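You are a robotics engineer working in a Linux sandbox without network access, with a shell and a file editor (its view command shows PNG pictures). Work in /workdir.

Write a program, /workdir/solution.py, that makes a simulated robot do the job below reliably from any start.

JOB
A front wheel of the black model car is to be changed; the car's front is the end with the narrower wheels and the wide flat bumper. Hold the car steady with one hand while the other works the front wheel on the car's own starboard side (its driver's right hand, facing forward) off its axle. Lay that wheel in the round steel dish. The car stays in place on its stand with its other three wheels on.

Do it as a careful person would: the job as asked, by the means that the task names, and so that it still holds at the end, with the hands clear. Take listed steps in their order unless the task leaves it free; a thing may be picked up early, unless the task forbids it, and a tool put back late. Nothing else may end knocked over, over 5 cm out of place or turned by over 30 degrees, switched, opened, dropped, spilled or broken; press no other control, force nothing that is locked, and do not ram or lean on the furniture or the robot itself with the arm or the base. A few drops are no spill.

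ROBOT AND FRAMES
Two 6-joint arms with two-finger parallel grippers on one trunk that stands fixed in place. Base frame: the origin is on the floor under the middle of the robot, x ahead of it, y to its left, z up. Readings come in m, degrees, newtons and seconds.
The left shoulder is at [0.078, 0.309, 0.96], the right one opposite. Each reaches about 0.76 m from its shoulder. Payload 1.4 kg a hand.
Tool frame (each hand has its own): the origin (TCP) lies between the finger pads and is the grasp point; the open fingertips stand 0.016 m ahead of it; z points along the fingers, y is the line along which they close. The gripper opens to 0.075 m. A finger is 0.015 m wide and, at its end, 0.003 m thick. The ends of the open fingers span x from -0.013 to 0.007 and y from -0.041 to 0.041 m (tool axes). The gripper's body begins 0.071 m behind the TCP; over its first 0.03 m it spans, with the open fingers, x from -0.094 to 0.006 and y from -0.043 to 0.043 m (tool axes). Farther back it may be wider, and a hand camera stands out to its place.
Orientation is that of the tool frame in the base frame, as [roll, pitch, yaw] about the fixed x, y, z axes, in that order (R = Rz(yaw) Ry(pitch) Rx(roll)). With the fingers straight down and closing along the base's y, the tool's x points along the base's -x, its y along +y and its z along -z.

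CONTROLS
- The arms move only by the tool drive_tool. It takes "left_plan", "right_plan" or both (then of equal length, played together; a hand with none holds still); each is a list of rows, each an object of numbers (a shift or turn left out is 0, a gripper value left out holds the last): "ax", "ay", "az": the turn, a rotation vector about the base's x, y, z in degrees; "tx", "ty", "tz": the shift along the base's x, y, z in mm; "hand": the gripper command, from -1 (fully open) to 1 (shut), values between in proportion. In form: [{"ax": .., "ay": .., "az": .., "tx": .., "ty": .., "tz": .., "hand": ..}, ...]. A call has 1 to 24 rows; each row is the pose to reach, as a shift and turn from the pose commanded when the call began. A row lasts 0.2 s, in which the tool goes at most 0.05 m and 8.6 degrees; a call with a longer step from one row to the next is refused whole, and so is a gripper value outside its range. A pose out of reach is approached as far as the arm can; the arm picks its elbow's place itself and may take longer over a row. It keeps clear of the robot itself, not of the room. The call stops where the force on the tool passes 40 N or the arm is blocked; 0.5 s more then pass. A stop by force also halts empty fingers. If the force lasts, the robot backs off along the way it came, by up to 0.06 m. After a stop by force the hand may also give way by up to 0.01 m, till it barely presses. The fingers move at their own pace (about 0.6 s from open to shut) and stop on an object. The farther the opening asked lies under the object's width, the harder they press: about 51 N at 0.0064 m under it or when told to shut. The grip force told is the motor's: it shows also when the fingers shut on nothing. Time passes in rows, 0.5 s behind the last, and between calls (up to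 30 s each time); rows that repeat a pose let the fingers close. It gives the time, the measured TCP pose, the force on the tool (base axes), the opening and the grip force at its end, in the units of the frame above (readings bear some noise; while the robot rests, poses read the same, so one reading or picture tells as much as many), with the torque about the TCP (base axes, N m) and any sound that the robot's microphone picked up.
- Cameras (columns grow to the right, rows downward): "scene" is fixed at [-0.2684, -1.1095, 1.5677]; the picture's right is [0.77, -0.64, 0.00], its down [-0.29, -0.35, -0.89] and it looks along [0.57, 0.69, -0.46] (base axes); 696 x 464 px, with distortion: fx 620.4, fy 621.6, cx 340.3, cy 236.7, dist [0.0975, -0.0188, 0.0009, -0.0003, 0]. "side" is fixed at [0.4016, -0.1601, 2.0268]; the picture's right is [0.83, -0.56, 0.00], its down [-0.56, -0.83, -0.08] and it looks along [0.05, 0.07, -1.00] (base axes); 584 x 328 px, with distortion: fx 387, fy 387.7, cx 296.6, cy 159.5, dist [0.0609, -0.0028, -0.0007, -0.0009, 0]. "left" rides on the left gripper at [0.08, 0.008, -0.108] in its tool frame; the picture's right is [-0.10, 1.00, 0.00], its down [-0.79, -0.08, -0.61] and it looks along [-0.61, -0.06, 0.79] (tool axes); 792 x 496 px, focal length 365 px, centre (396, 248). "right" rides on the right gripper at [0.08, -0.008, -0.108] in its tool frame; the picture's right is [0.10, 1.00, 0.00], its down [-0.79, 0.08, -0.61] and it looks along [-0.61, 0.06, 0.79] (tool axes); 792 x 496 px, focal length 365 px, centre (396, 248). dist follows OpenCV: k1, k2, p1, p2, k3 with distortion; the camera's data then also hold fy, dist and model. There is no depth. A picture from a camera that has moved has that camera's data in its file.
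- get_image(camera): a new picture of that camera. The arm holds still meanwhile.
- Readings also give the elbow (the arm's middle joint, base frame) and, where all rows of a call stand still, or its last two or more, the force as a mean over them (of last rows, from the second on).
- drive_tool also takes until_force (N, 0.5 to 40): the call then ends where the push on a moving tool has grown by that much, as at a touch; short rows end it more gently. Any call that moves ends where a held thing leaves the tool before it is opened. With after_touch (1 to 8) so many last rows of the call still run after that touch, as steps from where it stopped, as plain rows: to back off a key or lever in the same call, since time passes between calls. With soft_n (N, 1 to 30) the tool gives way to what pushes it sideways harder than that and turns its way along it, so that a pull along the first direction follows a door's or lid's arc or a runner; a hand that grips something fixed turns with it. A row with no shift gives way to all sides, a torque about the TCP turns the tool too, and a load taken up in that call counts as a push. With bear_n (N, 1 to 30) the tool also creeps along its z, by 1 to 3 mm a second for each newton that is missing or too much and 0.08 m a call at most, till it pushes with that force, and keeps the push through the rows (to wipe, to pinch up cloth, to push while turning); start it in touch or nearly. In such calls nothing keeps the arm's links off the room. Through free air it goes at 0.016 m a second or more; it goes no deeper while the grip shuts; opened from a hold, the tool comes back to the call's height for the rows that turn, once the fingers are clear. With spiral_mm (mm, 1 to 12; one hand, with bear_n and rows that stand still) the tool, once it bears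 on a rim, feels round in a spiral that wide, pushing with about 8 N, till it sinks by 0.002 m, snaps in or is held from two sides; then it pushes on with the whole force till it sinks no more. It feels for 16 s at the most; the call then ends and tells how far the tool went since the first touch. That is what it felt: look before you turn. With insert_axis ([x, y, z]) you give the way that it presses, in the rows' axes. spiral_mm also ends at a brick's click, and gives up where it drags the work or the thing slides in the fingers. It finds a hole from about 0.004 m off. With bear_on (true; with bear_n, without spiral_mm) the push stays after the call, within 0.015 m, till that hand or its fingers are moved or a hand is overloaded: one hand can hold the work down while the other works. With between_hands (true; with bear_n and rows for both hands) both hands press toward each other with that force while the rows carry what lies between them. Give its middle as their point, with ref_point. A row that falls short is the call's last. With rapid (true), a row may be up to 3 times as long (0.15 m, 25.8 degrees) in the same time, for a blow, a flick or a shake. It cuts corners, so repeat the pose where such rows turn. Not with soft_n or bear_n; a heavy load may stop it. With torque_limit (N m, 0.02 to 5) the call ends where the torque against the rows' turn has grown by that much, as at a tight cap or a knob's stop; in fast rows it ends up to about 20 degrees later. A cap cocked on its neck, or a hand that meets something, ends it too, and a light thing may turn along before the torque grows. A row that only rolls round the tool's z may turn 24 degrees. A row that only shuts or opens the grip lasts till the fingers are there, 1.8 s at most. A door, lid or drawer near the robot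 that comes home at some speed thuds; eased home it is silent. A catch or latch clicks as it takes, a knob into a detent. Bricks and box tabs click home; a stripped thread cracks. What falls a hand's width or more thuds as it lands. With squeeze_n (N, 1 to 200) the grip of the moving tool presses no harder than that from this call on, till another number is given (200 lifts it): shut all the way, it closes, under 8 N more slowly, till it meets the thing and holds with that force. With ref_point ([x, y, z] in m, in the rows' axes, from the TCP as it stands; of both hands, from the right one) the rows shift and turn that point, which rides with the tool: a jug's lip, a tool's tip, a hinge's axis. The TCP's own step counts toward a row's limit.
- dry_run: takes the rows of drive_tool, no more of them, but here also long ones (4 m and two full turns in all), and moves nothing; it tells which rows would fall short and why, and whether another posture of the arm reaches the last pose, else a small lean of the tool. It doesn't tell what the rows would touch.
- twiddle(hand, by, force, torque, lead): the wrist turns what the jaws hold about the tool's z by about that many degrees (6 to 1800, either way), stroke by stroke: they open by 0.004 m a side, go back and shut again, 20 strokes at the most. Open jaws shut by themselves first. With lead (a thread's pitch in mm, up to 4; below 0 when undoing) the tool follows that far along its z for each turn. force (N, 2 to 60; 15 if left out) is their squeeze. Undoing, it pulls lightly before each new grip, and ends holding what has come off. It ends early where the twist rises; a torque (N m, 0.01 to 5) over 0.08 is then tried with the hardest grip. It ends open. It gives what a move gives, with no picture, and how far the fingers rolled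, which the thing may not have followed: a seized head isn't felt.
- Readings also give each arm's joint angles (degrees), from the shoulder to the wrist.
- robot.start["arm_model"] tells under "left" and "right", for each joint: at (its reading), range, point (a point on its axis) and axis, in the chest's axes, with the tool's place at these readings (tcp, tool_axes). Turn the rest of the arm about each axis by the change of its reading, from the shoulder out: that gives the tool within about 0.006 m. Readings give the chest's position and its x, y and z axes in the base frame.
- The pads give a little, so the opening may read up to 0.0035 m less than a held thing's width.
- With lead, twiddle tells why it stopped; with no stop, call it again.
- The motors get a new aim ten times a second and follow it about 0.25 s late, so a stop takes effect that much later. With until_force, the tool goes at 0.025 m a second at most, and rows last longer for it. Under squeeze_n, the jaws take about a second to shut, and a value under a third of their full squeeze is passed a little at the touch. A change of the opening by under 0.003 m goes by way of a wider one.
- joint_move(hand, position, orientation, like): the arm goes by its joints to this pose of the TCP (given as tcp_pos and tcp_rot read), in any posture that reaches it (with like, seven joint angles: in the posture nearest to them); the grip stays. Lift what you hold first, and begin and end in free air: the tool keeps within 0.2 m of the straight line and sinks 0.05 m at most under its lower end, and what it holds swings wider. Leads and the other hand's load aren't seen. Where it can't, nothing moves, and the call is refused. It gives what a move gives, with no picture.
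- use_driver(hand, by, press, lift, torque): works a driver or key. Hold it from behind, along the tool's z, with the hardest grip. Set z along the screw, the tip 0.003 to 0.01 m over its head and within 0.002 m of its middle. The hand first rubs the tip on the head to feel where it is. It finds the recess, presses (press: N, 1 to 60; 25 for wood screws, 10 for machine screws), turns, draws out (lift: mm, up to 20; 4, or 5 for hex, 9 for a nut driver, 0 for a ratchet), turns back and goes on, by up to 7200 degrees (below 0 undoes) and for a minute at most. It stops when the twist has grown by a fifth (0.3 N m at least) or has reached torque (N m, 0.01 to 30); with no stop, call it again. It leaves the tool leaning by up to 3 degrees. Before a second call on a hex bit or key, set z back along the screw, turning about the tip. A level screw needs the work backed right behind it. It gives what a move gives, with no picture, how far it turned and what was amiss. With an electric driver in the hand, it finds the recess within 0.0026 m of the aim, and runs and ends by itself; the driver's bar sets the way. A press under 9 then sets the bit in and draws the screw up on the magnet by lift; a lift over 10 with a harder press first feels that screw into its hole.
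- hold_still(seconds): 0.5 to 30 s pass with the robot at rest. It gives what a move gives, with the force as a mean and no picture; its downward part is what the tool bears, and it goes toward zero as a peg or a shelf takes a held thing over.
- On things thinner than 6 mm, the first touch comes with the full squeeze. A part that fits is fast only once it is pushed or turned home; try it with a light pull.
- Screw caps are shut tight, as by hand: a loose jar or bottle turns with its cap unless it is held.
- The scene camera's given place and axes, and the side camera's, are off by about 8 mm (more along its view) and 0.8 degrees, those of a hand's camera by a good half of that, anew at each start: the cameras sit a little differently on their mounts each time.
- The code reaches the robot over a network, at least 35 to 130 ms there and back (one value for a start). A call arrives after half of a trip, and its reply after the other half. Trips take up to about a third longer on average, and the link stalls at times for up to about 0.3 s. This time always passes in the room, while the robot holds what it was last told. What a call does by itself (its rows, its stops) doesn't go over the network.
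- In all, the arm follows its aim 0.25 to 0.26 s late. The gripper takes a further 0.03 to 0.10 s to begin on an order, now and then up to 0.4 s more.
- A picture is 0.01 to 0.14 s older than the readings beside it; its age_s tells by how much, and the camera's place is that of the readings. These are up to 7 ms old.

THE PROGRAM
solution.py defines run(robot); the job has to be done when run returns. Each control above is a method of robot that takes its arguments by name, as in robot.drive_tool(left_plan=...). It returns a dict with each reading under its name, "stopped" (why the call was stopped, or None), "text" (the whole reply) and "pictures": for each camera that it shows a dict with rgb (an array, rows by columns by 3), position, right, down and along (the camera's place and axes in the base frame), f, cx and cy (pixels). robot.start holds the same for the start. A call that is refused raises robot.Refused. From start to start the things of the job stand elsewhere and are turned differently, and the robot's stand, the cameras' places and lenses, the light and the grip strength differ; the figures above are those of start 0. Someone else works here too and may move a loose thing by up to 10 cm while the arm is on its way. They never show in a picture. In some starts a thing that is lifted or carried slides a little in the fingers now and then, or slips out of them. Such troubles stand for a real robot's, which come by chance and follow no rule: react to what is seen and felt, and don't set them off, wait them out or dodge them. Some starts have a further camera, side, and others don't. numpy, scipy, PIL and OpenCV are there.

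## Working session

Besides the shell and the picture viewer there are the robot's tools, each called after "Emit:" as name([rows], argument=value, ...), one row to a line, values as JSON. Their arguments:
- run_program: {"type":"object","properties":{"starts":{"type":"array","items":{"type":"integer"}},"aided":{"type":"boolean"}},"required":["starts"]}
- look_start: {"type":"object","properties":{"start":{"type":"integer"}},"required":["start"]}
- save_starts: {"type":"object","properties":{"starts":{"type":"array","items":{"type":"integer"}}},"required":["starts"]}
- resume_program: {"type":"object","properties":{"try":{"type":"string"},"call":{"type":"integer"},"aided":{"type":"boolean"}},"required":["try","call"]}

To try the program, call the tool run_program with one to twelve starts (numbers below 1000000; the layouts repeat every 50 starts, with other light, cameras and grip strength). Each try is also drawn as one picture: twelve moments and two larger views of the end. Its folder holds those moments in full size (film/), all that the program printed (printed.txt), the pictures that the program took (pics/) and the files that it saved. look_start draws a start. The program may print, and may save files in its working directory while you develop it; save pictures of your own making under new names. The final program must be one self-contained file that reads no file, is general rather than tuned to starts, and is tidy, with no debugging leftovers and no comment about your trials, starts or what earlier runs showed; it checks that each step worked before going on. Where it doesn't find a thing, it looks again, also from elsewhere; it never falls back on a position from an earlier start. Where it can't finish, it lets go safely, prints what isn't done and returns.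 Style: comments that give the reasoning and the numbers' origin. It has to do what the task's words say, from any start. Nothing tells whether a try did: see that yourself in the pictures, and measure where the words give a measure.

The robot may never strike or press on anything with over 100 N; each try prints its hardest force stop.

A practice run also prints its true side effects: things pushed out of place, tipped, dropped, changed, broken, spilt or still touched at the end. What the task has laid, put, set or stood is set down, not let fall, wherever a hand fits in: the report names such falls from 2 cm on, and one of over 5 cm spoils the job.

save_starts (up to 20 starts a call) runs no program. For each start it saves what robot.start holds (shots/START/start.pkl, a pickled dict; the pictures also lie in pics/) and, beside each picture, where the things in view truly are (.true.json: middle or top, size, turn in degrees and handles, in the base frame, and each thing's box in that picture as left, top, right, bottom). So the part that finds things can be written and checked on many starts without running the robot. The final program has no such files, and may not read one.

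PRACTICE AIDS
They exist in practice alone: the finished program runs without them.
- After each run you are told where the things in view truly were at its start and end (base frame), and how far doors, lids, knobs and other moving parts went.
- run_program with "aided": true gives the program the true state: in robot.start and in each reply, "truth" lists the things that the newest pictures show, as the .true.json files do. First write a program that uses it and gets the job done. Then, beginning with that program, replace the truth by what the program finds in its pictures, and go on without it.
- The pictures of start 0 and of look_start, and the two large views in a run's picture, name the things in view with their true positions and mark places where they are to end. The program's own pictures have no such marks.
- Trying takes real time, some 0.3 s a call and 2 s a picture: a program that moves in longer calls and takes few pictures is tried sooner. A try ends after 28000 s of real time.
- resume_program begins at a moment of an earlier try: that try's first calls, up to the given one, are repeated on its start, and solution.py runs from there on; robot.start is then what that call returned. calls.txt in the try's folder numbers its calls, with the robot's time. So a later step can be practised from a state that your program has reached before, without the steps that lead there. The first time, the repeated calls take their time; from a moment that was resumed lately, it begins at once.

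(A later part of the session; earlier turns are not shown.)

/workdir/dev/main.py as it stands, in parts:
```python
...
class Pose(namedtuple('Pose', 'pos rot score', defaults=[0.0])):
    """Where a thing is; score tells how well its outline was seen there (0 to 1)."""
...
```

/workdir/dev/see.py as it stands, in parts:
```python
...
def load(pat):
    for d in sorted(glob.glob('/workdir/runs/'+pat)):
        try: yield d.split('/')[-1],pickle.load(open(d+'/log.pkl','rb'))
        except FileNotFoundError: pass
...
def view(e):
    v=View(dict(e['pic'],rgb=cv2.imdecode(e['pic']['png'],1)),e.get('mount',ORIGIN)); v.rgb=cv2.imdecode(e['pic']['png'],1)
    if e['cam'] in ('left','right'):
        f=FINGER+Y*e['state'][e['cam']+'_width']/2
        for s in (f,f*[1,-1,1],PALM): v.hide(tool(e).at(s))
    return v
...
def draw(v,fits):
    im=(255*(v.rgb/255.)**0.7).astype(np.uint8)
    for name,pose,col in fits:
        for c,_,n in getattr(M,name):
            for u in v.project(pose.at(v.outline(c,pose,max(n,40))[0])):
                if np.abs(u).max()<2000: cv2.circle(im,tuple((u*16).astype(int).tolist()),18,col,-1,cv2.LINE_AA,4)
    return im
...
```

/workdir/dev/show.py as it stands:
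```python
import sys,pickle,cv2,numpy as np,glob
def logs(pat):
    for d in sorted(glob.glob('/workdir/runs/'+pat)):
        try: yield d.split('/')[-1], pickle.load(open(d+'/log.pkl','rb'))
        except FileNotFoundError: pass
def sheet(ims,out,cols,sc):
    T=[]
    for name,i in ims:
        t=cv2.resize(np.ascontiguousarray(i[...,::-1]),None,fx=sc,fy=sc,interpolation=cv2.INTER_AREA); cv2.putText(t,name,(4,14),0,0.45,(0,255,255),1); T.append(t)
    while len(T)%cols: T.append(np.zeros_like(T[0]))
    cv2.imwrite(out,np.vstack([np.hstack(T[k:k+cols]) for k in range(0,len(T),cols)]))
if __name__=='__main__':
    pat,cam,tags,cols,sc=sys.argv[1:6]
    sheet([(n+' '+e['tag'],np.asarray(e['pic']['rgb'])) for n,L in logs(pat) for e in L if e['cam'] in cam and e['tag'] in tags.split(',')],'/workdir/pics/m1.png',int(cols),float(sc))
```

Emit:
run_program(starts=[67,58,69,55], aided=true)

```text
start 67: the program ran to its end; ended at 123 s after 80 calls; force stops 0; side effects: none; picture: runs/035_start67/film.png
truly, at the start (base frame, m): model car middle [0.584, 0.069, 0.936], turned -90.0 degrees; steel parts dish middle [0.688, -0.385, 0.871], turned -72.0 degrees; rear wheel middle [0.462, 0.244, 0.901], turned -86.0 degrees; right rear battery strap middle [0.493, 0.133, 0.896], turned -90.0 degrees; pliers middle [0.496, -0.177, 0.857], turned -153.0 degrees; pack A connector middle [0.493, 0.084, 0.907], turned to -0.0 degrees (shut 0.0, open 40.0); front wheel middle [0.478, -0.047, 0.896], turned -86.0 degrees; battery pack middle [0.488, 0.098, 0.9], turned -87.0 degrees; right battery plug middle [0.494, 0.06, 0.907], turned 3.0 degrees; spur gear middle [0.518, 0.201, 0.906], turned to 0.0 degrees (shut 0.0, open 360.0); pinion gear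 middle [0.523, 0.168, 0.91], turned to -0.0 degrees (shut 0.0, open 360.0); pliers handle middle [0.489, -0.208, 0.858], turned to 0.0 degrees (shut 0.0, open 32.0); body clip middle [0.531, -0.096, 0.914], turned -65.0 degrees; right front battery strap middle [0.499, 0.04, 0.895], turned -90.0 degrees; right body post middle [0.535, -0.095, 0.909], turned to -0.0 degrees (shut -90.0, open 90.0); cooling fan middle [0.572, 0.086, 0.916], turned to 0.0 degrees (shut 0.0, open 360.0)
truly, at the end (base frame, m): model car middle [0.585, 0.069, 0.936], turned -90.0 degrees; right front axle middle [0.474, -0.049, 0.896], turned to 0.0 degrees (shut 0.0, open 360.0); steel parts dish middle [0.688, -0.385, 0.871], turned -72.0 degrees; front wheel middle [0.701, -0.271, 0.885], turned 178.0 degrees; hex driver middle [0.689, -0.233, 0.859], turned 1.0 degrees; left body post middle [0.628, -0.091, 0.909], turned to 0.0 degrees (shut -90.0, open 90.0); hook and loop roll middle [0.818, -0.246, 0.856], turned -86.0 degrees; rear wheel middle [0.462, 0.243, 0.901], turned -86.0 degrees; right body post middle [0.537, -0.096, 0.909], turned to 0.0 degrees (shut -90.0, open 90.0); body clip middle [0.533, -0.097, 0.914], turned -65.0 degrees; right rear battery strap middle [0.493, 0.132, 0.896], turned -90.0 degrees; pack A connector middle [0.494, 0.083, 0.907], turned to -0.0 degrees (shut 0.0, open 40.0); pliers handle middle [0.489, -0.208, 0.858], turned to 0.0 degrees (shut 0.0, open 32.0); pinion gear middle [0.524, 0.167, 0.91], turned to 0.2 degrees (shut 0.0, open 360.0); left steering knuckle middle [0.677, -0.035, 0.896], turned to -0.1 degrees (shut -14.0, open 14.0); front wheel middle [0.682, -0.035, 0.896], turned 94.0 degrees
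truly, parts that move: pack A connector turns from 0 (shut) to 40 (open) degrees: -0 at the start, -0 to -0 on the way, -0 at the end; spur gear turns from 0 (shut) to 360 (open) degrees: 0 at the start, -0.1 to 0 on the way, -0.1 at the end; pinion gear turns from 0 (shut) to 360 (open) degrees: -0 at the start, -0 to 0.2 on the way, 0.2 at the end; pliers handle turns from 0 (shut) to 32 (open) degrees: 0 at the start, 0 to 0 on the way, 0 at the end; right body post turns from -90 (shut) to 90 (open) degrees: -0 at the start, -0 to -0 on the way, 0 at the end; cooling fan turns from 0 (shut) to 360 (open) degrees: 0 at the start, 0 to 0 on the way, 0 at the end; right front axle turns from 0 (shut) to 360 (open) degrees: -0 at the start, -0 to 0.1 on the way, 0 at the end; right rear axle turns from 0 (shut) to 360 (open) degrees: -0 at the start, -0 to -0 on the way, -0 at the end
drop at 12 of 24
Setback: the wheel slipped out of the jaws.
Setback: the fallen wheel is not to be seen.
Setback: the fallen wheel is not to be seen.
Setback: the fallen wheel is not to be seen.
Setback: the fallen wheel is not to be seen.
Not done: the wheel is not in the dish.

start 58: the program ran to its end; ended at 114 s after 88 calls; force stops 0; side effects: none; picture: runs/035_start58/film.png
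truly, at the start (base frame, m): model car middle [0.534, 0.019, 0.936], turned -90.0 degrees; right front axle middle [0.422, -0.097, 0.896], turned to -0.0 degrees (shut 0.0, open 360.0); steel parts dish middle [0.544, -0.522, 0.871], turned -177.0 degrees; front wheel middle [0.428, -0.097, 0.896], turned -86.0 degrees; body clip middle [0.481, -0.146, 0.914], turned -65.0 degrees; pliers middle [0.446, -0.227, 0.857], turned -153.0 degrees; right body post middle [0.485, -0.145, 0.909], turned to -0.0 degrees (shut -90.0, open 90.0); red battery lead middle [0.444, -0.021, 0.908]; pliers handle middle [0.439, -0.258, 0.858], turned to 0.0 degrees (shut 0.0, open 32.0); right front battery strap middle [0.449, -0.01, 0.895], turned -90.0 degrees; right battery plug middle [0.444, 0.01, 0.907], turned 3.0 degrees; pack A connector middle [0.443, 0.034, 0.907], turned to -0.0 degrees (shut 0.0, open 40.0); battery pack middle [0.438, 0.048, 0.9], turned -87.0 degrees; body clip middle [0.574, -0.137, 0.914], turned -144.0 degrees; left body post middle [0.576, -0.141, 0.909], turned to -0.0 degrees (shut -90.0, open 90.0); right rear battery strap middle [0.443, 0.083, 0.896], turned -90.0 degrees
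truly, at the end (base frame, m): model car middle [0.54, 0.018, 0.936], turned -87.0 degrees; right front axle middle [0.435, -0.105, 0.896], turned to 0.0 degrees (shut 0.0, open 360.0); steel parts dish middle [0.544, -0.522, 0.871], turned -177.0 degrees; rear wheel middle [0.409, 0.186, 0.901], turned -83.0 degrees; spur gear middle [0.466, 0.146, 0.906], turned to -0.1 degrees (shut 0.0, open 360.0); pinion gear middle [0.474, 0.113, 0.91], turned to 0.2 degrees (shut 0.0, open 360.0); right rear battery strap middle [0.445, 0.076, 0.896], turned -87.0 degrees; pack A connector middle [0.448, 0.028, 0.907], turned to -0.0 degrees (shut 0.0, open 40.0); battery pack middle [0.442, 0.041, 0.9], turned -83.0 degrees; right battery plug middle [0.451, 0.003, 0.907], turned 7.0 degrees; red battery lead middle [0.453, -0.027, 0.908]; right front battery strap middle [0.456, -0.016, 0.895], turned -87.0 degrees; black battery lead middle [0.459, -0.027, 0.909]; cooling fan middle [0.527, 0.034, 0.916], turned to -0.0 degrees (shut 0.0, open 360.0); car power switch middle [0.498, -0.017, 0.915], slid to -0.0 (shut 0.0, open 0.004); pliers handle middle [0.438, -0.258, 0.858], turned to -0.0 degrees (shut 0.0, open 32.0)
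truly, parts that move: right front axle turns from 0 (shut) to 360 (open) degrees: -0 at the start, -0 to 0.1 on the way, 0 at the end; right body post turns from -90 (shut) to 90 (open) degrees: -0 at the start, -0 to -0 on the way, -0 at the end; pliers handle turns from 0 (shut) to 32 (open) degrees: 0 at the start, 0 to 0 on the way, -0 at the end; pack A connector turns from 0 (shut) to 40 (open) degrees: -0 at the start, -0 to -0 on the way, -0 at the end; left body post turns from -90 (shut) to 90 (open) degrees: -0 at the start, -0 to -0 on the way, -0 at the end; spur gear turns from 0 (shut) to 360 (open) degrees: 0 at the start, -0.1 to 0 on the way, -0.1 at the end; pinion gear turns from 0 (shut) to 360 (open) degrees: -0 at the start, -0 to 0.2 on the way, 0.2 at the end; cooling fan turns from 0 (shut) to 360 (open) degrees: 0 at the start, 0 to 0 on the way, -0 at the end
drop at 11 of 23
Setback: the wheel slipped out of the jaws.
The starboard front wheel is off the car and lies in the dish.

start 69: the program ran to its end; ended at 123 s after 79 calls; force stops 0; side effects: none; picture: runs/035_start69/film.png
truly, at the start (base frame, m): model car middle [0.584, 0.069, 0.936], turned -90.0 degrees; right front axle middle [0.472, -0.047, 0.896], turned to -0.0 degrees (shut 0.0, open 360.0); steel parts dish middle [0.578, -0.362, 0.871], turned 90.0 degrees; right rear axle middle [0.458, 0.244, 0.901], turned to -0.0 degrees (shut 0.0, open 360.0); right rear battery strap middle [0.493, 0.133, 0.896], turned -90.0 degrees; rear wheel middle [0.462, 0.244, 0.901], turned -86.0 degrees; pack A connector middle [0.493, 0.084, 0.907], turned to -0.0 degrees (shut 0.0, open 40.0); right battery plug middle [0.494, 0.06, 0.907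], turned 3.0 degrees; battery pack middle [0.488, 0.098, 0.9], turned -87.0 degrees; pinion gear middle [0.523, 0.168, 0.91], turned to -0.0 degrees (shut 0.0, open 360.0); red battery lead middle [0.494, 0.029, 0.908]; right front battery strap middle [0.499, 0.04, 0.895], turned -90.0 degrees; spur gear middle [0.518, 0.201, 0.906], turned to 0.0 degrees (shut 0.0, open 360.0); front wheel middle [0.478, -0.047, 0.896], turned -86.0 degrees; right steering knuckle middle [0.484, -0.047, 0.896], turned to 0.0 degrees (shut -14.0, open 14.0); pliers middle [0.496, -0.177, 0.857], turned -153.0 degrees
truly, at the end (base frame, m): model car middle [0.585, 0.069, 0.936], turned -90.0 degrees; right front axle middle [0.474, -0.049, 0.896], turned to -0.2 degrees (shut 0.0, open 360.0); steel parts dish middle [0.578, -0.362, 0.871], turned 90.0 degrees; body clip middle [0.626, -0.087, 0.914], turned -144.0 degrees; left body post middle [0.628, -0.091, 0.909], turned to 0.0 degrees (shut -90.0, open 90.0); body clip middle [0.533, -0.097, 0.914], turned -65.0 degrees; right body post middle [0.537, -0.096, 0.909], turned to -0.0 degrees (shut -90.0, open 90.0); front wheel middle [0.601, -0.168, 0.867], turned 146.0 degrees; hex driver middle [0.69, -0.233, 0.859], turned 2.0 degrees; left steering knuckle middle [0.677, -0.035, 0.896], turned to 0.4 degrees (shut -14.0, open 14.0); pliers handle middle [0.488, -0.208, 0.858], turned to -0.0 degrees (shut 0.0, open 32.0); right steering knuckle middle [0.485, -0.048, 0.896], turned to 0.4 degrees (shut -14.0, open 14.0); front wheel middle [0.682, -0.035, 0.896], turned 94.0 degrees; left front axle middle [0.688, -0.034, 0.896], turned to 0.2 degrees (shut 0.0, open 360.0); pliers middle [0.495, -0.176, 0.857], turned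 -152.0 degrees; car power switch middle [0.541, 0.036, 0.915], slid to 0.0 (shut 0.0, open 0.004)
truly, parts that move: right front axle turns from 0 (shut) to 360 (open) degrees: -0 at the start, -0.2 to -0 on the way, -0.2 at the end; right rear axle turns from 0 (shut) to 360 (open) degrees: -0 at the start, -0 to -0 on the way, -0 at the end; pack A connector turns from 0 (shut) to 40 (open) degrees: -0 at the start, -0 to -0 on the way, -0 at the end; pinion gear turns from 0 (shut) to 360 (open) degrees: -0 at the start, -0 to -0 on the way, -0 at the end; spur gear turns from 0 (shut) to 360 (open) degrees: 0 at the start, 0 to 0.5 on the way, 0.5 at the end; right steering knuckle turns from -14 (shut) to 14 (open) degrees: 0 at the start, 0 to 0.7 on the way, 0.4 at the end; right body post turns from -90 (shut) to 90 (open) degrees: -0 at the start, -0 to -0 on the way, -0 at the end; pliers handle turns from 0 (shut) to 32 (open) degrees: 0 at the start, 0 to 0 on the way, -0 at the end
drop at 14 of 24
Setback: the wheel slipped out of the jaws.
Setback: the fallen wheel is not to be seen.
Setback: the fallen wheel is not to be seen.
Setback: the fallen wheel is not to be seen.
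Setback: the fallen wheel is not to be seen.
Not done: the wheel is not in the dish.

start 55: the program ran to its end; ended at 119 s after 82 calls; force stops 0; side effects: none; picture: runs/035_start55/film.png
truly, at the start (base frame, m): model car middle [0.634, 0.069, 0.936], turned -90.0 degrees; right front axle middle [0.522, -0.047, 0.896], turned to -0.0 degrees (shut 0.0, open 360.0); steel parts dish middle [0.66, -0.441, 0.871], turned -100.0 degrees; right rear axle middle [0.508, 0.244, 0.901], turned to -0.0 degrees (shut 0.0, open 360.0); rear wheel middle [0.512, 0.244, 0.901], turned -86.0 degrees; right rear battery strap middle [0.543, 0.133, 0.896], turned -90.0 degrees; pack A connector middle [0.543, 0.084, 0.907], turned to -0.0 degrees (shut 0.0, open 40.0); battery pack middle [0.538, 0.098, 0.9], turned -86.0 degrees; right battery plug middle [0.544, 0.06, 0.907], turned 4.0 degrees; spur gear middle [0.568, 0.201, 0.906], turned to 0.0 degrees (shut 0.0, open 360.0); pinion gear middle [0.573, 0.168, 0.91], turned to -0.0 degrees (shut 0.0, open 360.0); red battery lead middle [0.544, 0.029, 0.908]; right front battery strap middle [0.549, 0.04, 0.895], turned -90.0 degrees; front wheel middle [0.528, -0.047, 0.896], turned -86.0 degrees; right steering knuckle middle [0.534, -0.047, 0.896], turned to 0.0 degrees (shut -14.0, open 14.0); pliers middle [0.546, -0.177, 0.857], turned -153.0 degrees
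truly, at the end (base frame, m): model car middle [0.634, 0.068, 0.936], turned -90.0 degrees; right front axle middle [0.522, -0.049, 0.896], turned to -1.2 degrees (shut 0.0, open 360.0); steel parts dish middle [0.66, -0.441, 0.871], turned -100.0 degrees; front wheel middle [0.586, -0.22, 0.875], turned -64.0 degrees; body clip middle [0.581, -0.097, 0.914], turned -65.0 degrees; right body post middle [0.585, -0.096, 0.909], turned to 0.0 degrees (shut -90.0, open 90.0); left body post middle [0.676, -0.092, 0.909], turned to 0.0 degrees (shut -90.0, open 90.0); body clip middle [0.674, -0.088, 0.914], turned -145.0 degrees; pliers handle middle [0.538, -0.208, 0.858], turned to -0.0 degrees (shut 0.0, open 32.0); hex driver middle [0.739, -0.233, 0.859], turned 1.0 degrees; pliers middle [0.546, -0.177, 0.857], turned -152.0 degrees; right steering knuckle middle [0.533, -0.048, 0.896], turned to 0.3 degrees (shut -14.0, open 14.0); nylon spacer middle [0.773, -0.286, 0.852], turned -86.0 degrees; left steering knuckle middle [0.725, -0.036, 0.896], turned to 0.3 degrees (shut -14.0, open 14.0); front wheel middle [0.73, -0.036, 0.896], turned 94.0 degrees; left front axle middle [0.736, -0.036, 0.896], turned to 1.2 degrees (shut 0.0, open 360.0)
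truly, parts that move: right front axle turns from 0 (shut) to 360 (open) degrees: -0 at the start, -1.2 to 0.1 on the way, -1.2 at the end; right rear axle turns from 0 (shut) to 360 (open) degrees: -0 at the start, -0 to -0 on the way, -0 at the end; pack A connector turns from 0 (shut) to 40 (open) degrees: -0 at the start, -0 to -0 on the way, -0 at the end; spur gear turns from 0 (shut) to 360 (open) degrees: 0 at the start, 0 to 2.4 on the way, 2.4 at the end; pinion gear turns from 0 (shut) to 360 (open) degrees: -0 at the start, -7 to -0 on the way, -7 at the end; right steering knuckle turns from -14 (shut) to 14 (open) degrees: 0 at the start, -0.2 to 0.3 on the way, 0.3 at the end; pliers handle turns from 0 (shut) to 32 (open) degrees: 0 at the start, 0 to 0 on the way, -0 at the end; right body post turns from -90 (shut) to 90 (open) degrees: -0 at the start, -0 to -0 on the way, 0 at the end
!! 49.9 left press_deck/press ['row 3 (row 3: the arm would meet the other arm; short by 0.007 m and 1.0 degrees)'] None None
drop at 12 of 24
Setback: the wheel slipped out of the jaws.
Setback: the fallen wheel is not to be seen.
Setback: the fallen wheel is not to be seen.
Setback: the fallen wheel is not to be seen.
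Setback: the fallen wheel is not to be seen.
Not done: the wheel is not in the dish.
```

```bash
cd /workdir; for s in 67 69 55 58; do echo $s; grep -E "#.*(fallen|pick_up)" runs/035_start$s/notes.txt | awk '{print}' | sed 's/LOOSE_WHEEL//; s/.spot_wheel//; s/ d\[[^]]*\]//' | head -9 | cut -c1-120; done; python - <<'EOF'
import sys; sys.path.insert(0,'dev')
from see import *
ims=[]
for s in (67,69,55):
    for n,L in load('035_start%d'%s):
        k=[i for i,e in enumerate(L) if 'pick_up' in e['tag']][0]
        for i in (k-1,k,k+1):
            f=L[i]['fits']; f=[max(f,key=lambda f:f[2][2])] if 'pick' in L[i]['tag'] else f
            ims.append((n+' %d %s'%(i,L[i]['tag']),draw(view(L[i]),[(x[0],Pose(*x[2]),(0,255,255)) for x in f])[:360,120:720]))
sheet(ims,'/workdir/pics/m1.png',3,0.9)
EOF
```

```text
67
    #14 find_fallen_wheel  [ 0.7637 -0.5486  0.8907] 0.65 r[-5.8 88.1  6.4]
    #14 find_fallen_wheel  [ 0.6771 -0.2935  0.8951] 0.55 r[ 7.3 91.3 -4.8]
    #15 pick_up  [ 0.6908 -0.3166  0.8699] 0.00 r[ 0. 90. -0.]
    #15 pick_up  [ 0.7256 -0.3417  0.9132] 0.01 r[-0.  -0.   0.1]
    #15 pick_up  [ 0.7255 -0.2932  0.9152] 0.00 r[ 0.1 -0.  29.5]
    #15 pick_up  [ 0.7262 -0.3416  0.9142] 0.00 r[ 0.1  0.1 59.7]
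    #15 pick_up  [ 0.7275 -0.3408  0.9164] 0.01 r[-0.3  0.2 92. ]
    #15 pick_up  [ 0.7266 -0.3346  0.914 ] 0.00 r[  0.1  -0.1 119.6]
    #15 pick_up  [ 0.7263 -0.338   0.9126] 0.00 r[  0.    0.1 150.2]
69
    #14 find_fallen_wheel  [ 0.5953 -0.1639  0.8684] 0.71 r[-6.4 92.6  1.8]
    #15 pick_up  [ 0.6154 -0.1207  0.8708] 0.28 r[-0.6 91.1 -1.1]
    #15 pick_up  [ 0.6401 -0.1653  0.8774] 0.26 r[-0.6  0.5 -3.1]
    #15 pick_up  [ 0.5969 -0.122   0.9041] 0.29 r[-0.3 -0.3 29. ]
    #15 pick_up  [ 0.6003 -0.1194  0.8753] 0.29 r[ 0.7 -0.8 57.1]
    #15 pick_up  [ 0.6066 -0.1583  0.8764] 0.30 r[ 0.5  0.4 88.4]
    #15 pick_up  [ 0.6449 -0.1286  0.886 ] 0.22 r[  0.7  -0.2 113.9]
    #15 pick_up  [ 0.6009 -0.1175  0.9027] 0.26 r[  2.6  -1.  143.5]
    #17 find_fallen_wheel  [ 0.5966 -0.1641  0.8678] 0.71 r[ 1.3 92.3 -7.3]
55
    #14 find_fallen_wheel  [ 0.628  -0.2154  0.8822] 0.87 r[ 1.7 92.9  4.7]
    #15 pick_up  [ 0.6755 -0.246   0.8896] 0.08 r[-0.6 90.3  0.9]
    #15 pick_up  [ 0.6784 -0.2574  0.9233] 0.09 r[-0.2 -0.1 -3.1]
    #15 pick_up  [ 0.6548 -0.2174  0.8976] 0.07 r[ 0.5 -0.1 32.6]
    #15 pick_up  [ 0.6562 -0.2336  0.896 ] 0.10 r[ 0.4 -0.2 64.4]
    #15 pick_up  [ 0.6771 -0.2436  0.9277] 0.20 r[ 1.   0.2 90.1]
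    #15 pick_up  [ 0.6529 -0.2201  0.8978] 0.09 r[ -0.1   0.4 118.6]
    #15 pick_up  [ 0.6479 -0.2375  0.9049] 0.08 r[ -0.   -0.1 149.6]
    #17 find_fallen_wheel  [ 0.6276 -0.2152  0.8819] 0.87 r[ 4.1 92.9  1.8]
58
    #14 find_fallen_wheel  [ 0.4911 -0.306   0.8628] 0.97 r[-0.8 90.8 -0.5]
    #15 pick_up  [ 0.4843 -0.3013  0.8662] 0.94 r[-0.2 91.3  0.1]
    #15 pick_up  [ 0.4823 -0.3016  0.8783] 0.66 r[-0.5  3.1  7.8]
    #15 pick_up  [ 0.4835 -0.3014  0.8772] 0.64 r[-1.6  2.8 23.2]
    #15 pick_up  [ 0.479  -0.2988  0.8859] 0.52 r[-0.7  1.8 51.1]
    #15 pick_up  [ 0.507  -0.2877  0.8935] 0.33 r[-2.1  2.4 93.8]
    #15 pick_up  [ 0.4775 -0.3064  0.89  ] 0.60 r[  2.8   0.9 133.2]
    #15 pick_up  [ 0.4801 -0.3042  0.8848] 0.59 r[  2.7  -1.3 149.6]
    #16 pick_up  [ 0.4839 -0.3005  0.8652] 0.97 r[-0.2 88.6 -0.1]
```

View /workdir/pics/m1.png

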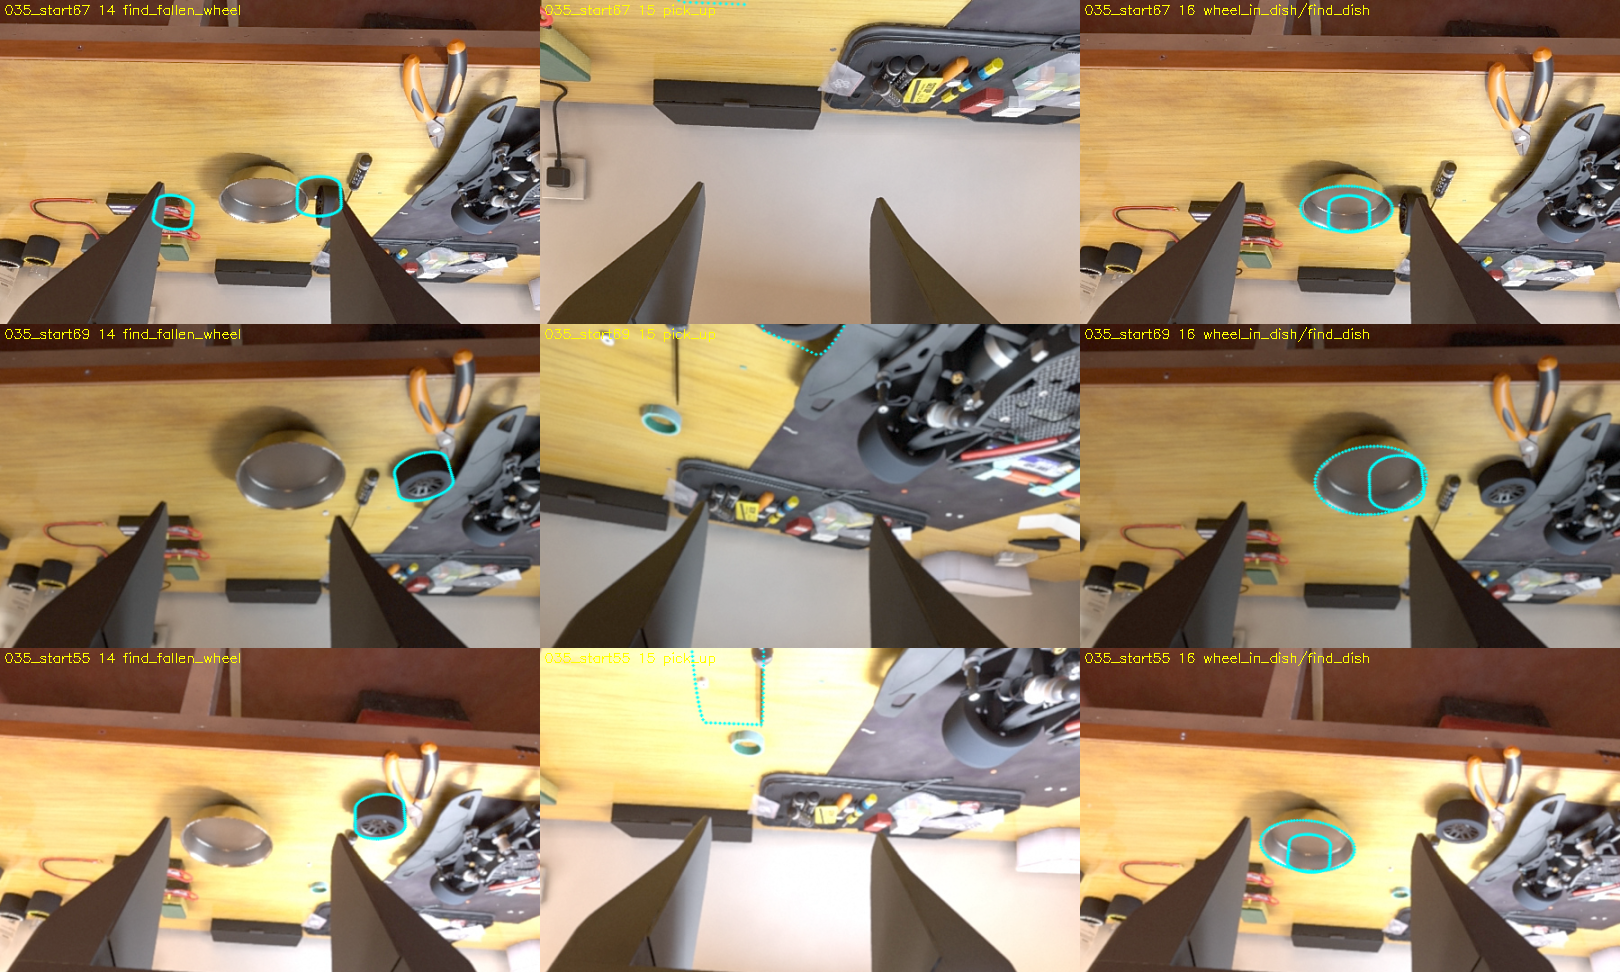

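```bash
cd /workdir; grep -A14 "touch_deck/press_deck" runs/035_start58/notes.txt | head -1 | cut -c1-170; grep -B1 -A8 " l press_deck" runs/035_start58/notes.txt runs/034_start241/notes.txt runs/035_start55/notes.txt -h | grep -v "#" | cut -c1-160 | sed 's/w0.0[0-9]*//'
```

```text
39.5 l touch_deck/press_deck/press d[-16, 12, -31] -> [0.4988, -0.0545, 0.9146] F[-5.5, 2.7, 5.3] w0.0000 q[42, 46, 0, 59, 42, 90, -39] 
45.6 r grip_wheel/grip d[0, 0, 0] -> [0.419, -0.0966, 0.9044] F[-2.6, -2.0, 0.4]  q[40, 12, 0, 152, -59, 123, 33] 
47.0 l press_deck/press d[14, 6, -34] -> [0.5003, -0.0544, 0.9133] F[-16.3, 8.5, 14.3]  q[42, 46, 0, 59, 42, 90, -38] 
47.9 r pull_wheel/nudge d[-5, 0, 0] -> [0.419, -0.0958, 0.9045] F[3.9, 0.6, -0.3]  q[40, 12, 0, 152, -59, 123, 33] 
48.8 r pull_wheel/nudge d[-5, 0, 0] -> [0.4187, -0.0956, 0.9048] F[11.5, 2.0, 0.4]  q[40, 12, 0, 152, -59, 124, 34] 
49.5 r pull_wheel/nudge d[-5, 0, 0] -> [0.4067, -0.0952, 0.9015] F[2.6, 1.1, -0.1]  q[41, 11, 0, 154, -59, 125, 34] pop
51.0 r travel d[-34, -1, 6] -> [0.3726, -0.0947, 0.9074] F[4.2, 2.0, -4.5]  q[47, 4, 0, 159, -56, 130, 35] 
52.9 l withdraw/back_out/press d[3, -18, 65] -> [0.5093, -0.0593, 0.9159] F[6.3, -5.4, 1.6]  q[42, 47, 0, 59, 39, 91, -39] 
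54.4 l withdraw/back_out/travel d[-37, 9, 53] -> [0.4644, -0.0437, 0.9502] F[6.3, -4.2, 0.4]  q[43, 42, 0, 57, 53, 90, -37] 
56.1 l withdraw/back_out/travel d[-50, 29, 81] -> [0.4174, -0.0163, 1.0374] F[1.5, -0.6, -1.2]  q[45, 25, 0, 65, 57, 91, -36] 
59.3 l withdraw/stand_by/travel d[-87, 176, 73] -> [0.3279, 0.1591, 1.1088] F[1.9, -1.9, 0.6]  q[30, -1, 0, 76, 80, 98, 16] 
--
50.6 r grip_wheel/grip d[0, 0, 0] -> [0.5255, -0.0999, 0.8937] F[-3.2, -0.9, 1.6]  q[26, 27, 0, 132, -56, 105, 28] 
52.0 l press_deck/press d[4, 17, -39] -> [0.5951, -0.0593, 0.9146] F[-12.2, 6.4, 14.1]  q[37, 60, 0, 39, 36, 93, -36] 
53.6 r pull_wheel/nudge d[-5, 0, 0] -> [0.5255, -0.0994, 0.8937] F[6.2, 2.1, 0.2]  q[26, 27, 0, 132, -56, 105, 28] 
54.3 r pull_wheel/nudge d[-5, 0, 0] -> [0.5201, -0.0999, 0.8926] F[2.7, 0.3, 0.1]  q[26, 26, 0, 134, -57, 105, 28] pop
56.0 r travel d[-41, -4, 4] -> [0.4759, -0.1048, 0.8892] F[4.1, 1.0, 0.6]  q[29, 20, 0, 143, -59, 108, 29] 
58.2 l withdraw/back_out/press d[16, -29, 84] -> [0.6011, -0.0648, 0.9176] F[1.8, -1.6, 1.2]  q[37, 60, 0, 41, 32, 93, -36] 
59.8 l withdraw/back_out/travel d[-26, 15, 59] -> [0.5668, -0.0449, 0.9474] F[6.2, -4.8, -0.9]  q[37, 55, 0, 39, 46, 92, -36] 
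61.5 l withdraw/back_out/travel d[-23, 41, 81] -> [0.5429, -0.0079, 1.0351] F[9.2, -6.7, 5.1]  q[35, 38, 0, 51, 46, 91, -36] 
62.9 r withdraw/back_out/travel d[3, 1, 57] -> [0.4788, -0.1032, 0.9469] F[1.1, -0.1, 1.2]  q[29, 9, 0, 140, -47, 108, 29] 
--
48.7 r grip_wheel/grip d[0, 0, 0] -> [0.517, -0.0471, 0.9109] F[-4.0, -1.3, 2.5]  q[35, 27, 0, 126, -49, 116, 31] 
49.9 l press_deck/press d[1, 9, -39] -> [0.5957, -0.0194, 0.9284] F[-4.8, 3.7, 10.7]  q[34, 55, 0, 46, 37, 92, -36] 
!! ['row 3 (row 3: the arm would meet the other arm; short by 0.007 m and 1.0 degrees)'] None
50.8 r pull_wheel/nudge d[-5, 0, 0] -> [0.5163, -0.0461, 0.9111] F[4.3, 2.2, 0.9]  q[35, 27, 0, 126, -49, 116, 31] 
51.6 r pull_wheel/nudge d[-5, 0, 0] -> [0.5151, -0.0453, 0.9115] F[11.7, 4.7, 0.0]  q[35, 27, 0, 127, -50, 116, 31] 
52.4 r pull_wheel/nudge d[-5, 0, 0] -> [0.5136, -0.0454, 0.9119] F[13.9, 5.5, -0.2]  q[35, 26, 0, 128, -51, 116, 32] 
53.2 r pull_wheel/nudge d[-5, 0, 0] -> [0.5006, -0.0466, 0.9066] F[3.5, 0.2, -0.4]  q[36, 25, 0, 130, -51, 117, 32] pop
54.6 r travel d[-30, -2, 7] -> [0.4702, -0.05, 0.9092] F[6.9, 3.5, -2.1]  q[39, 20, 0, 136, -50, 120, 32] 
56.8 l withdraw/back_out/press d[19, -20, 81] -> [0.5941, -0.0224, 0.9329] F[-4.0, 3.2, -2.5]  q[34, 54, 0, 46, 36, 92, -36] 
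58.3 l withdraw/back_out/travel d[-13, 20, 56] -> [0.5779, -0.0059, 0.9775] F[-0.9, 0.2, -2.5]  q[34, 51, 0, 40, 48, 92, -36] 
```

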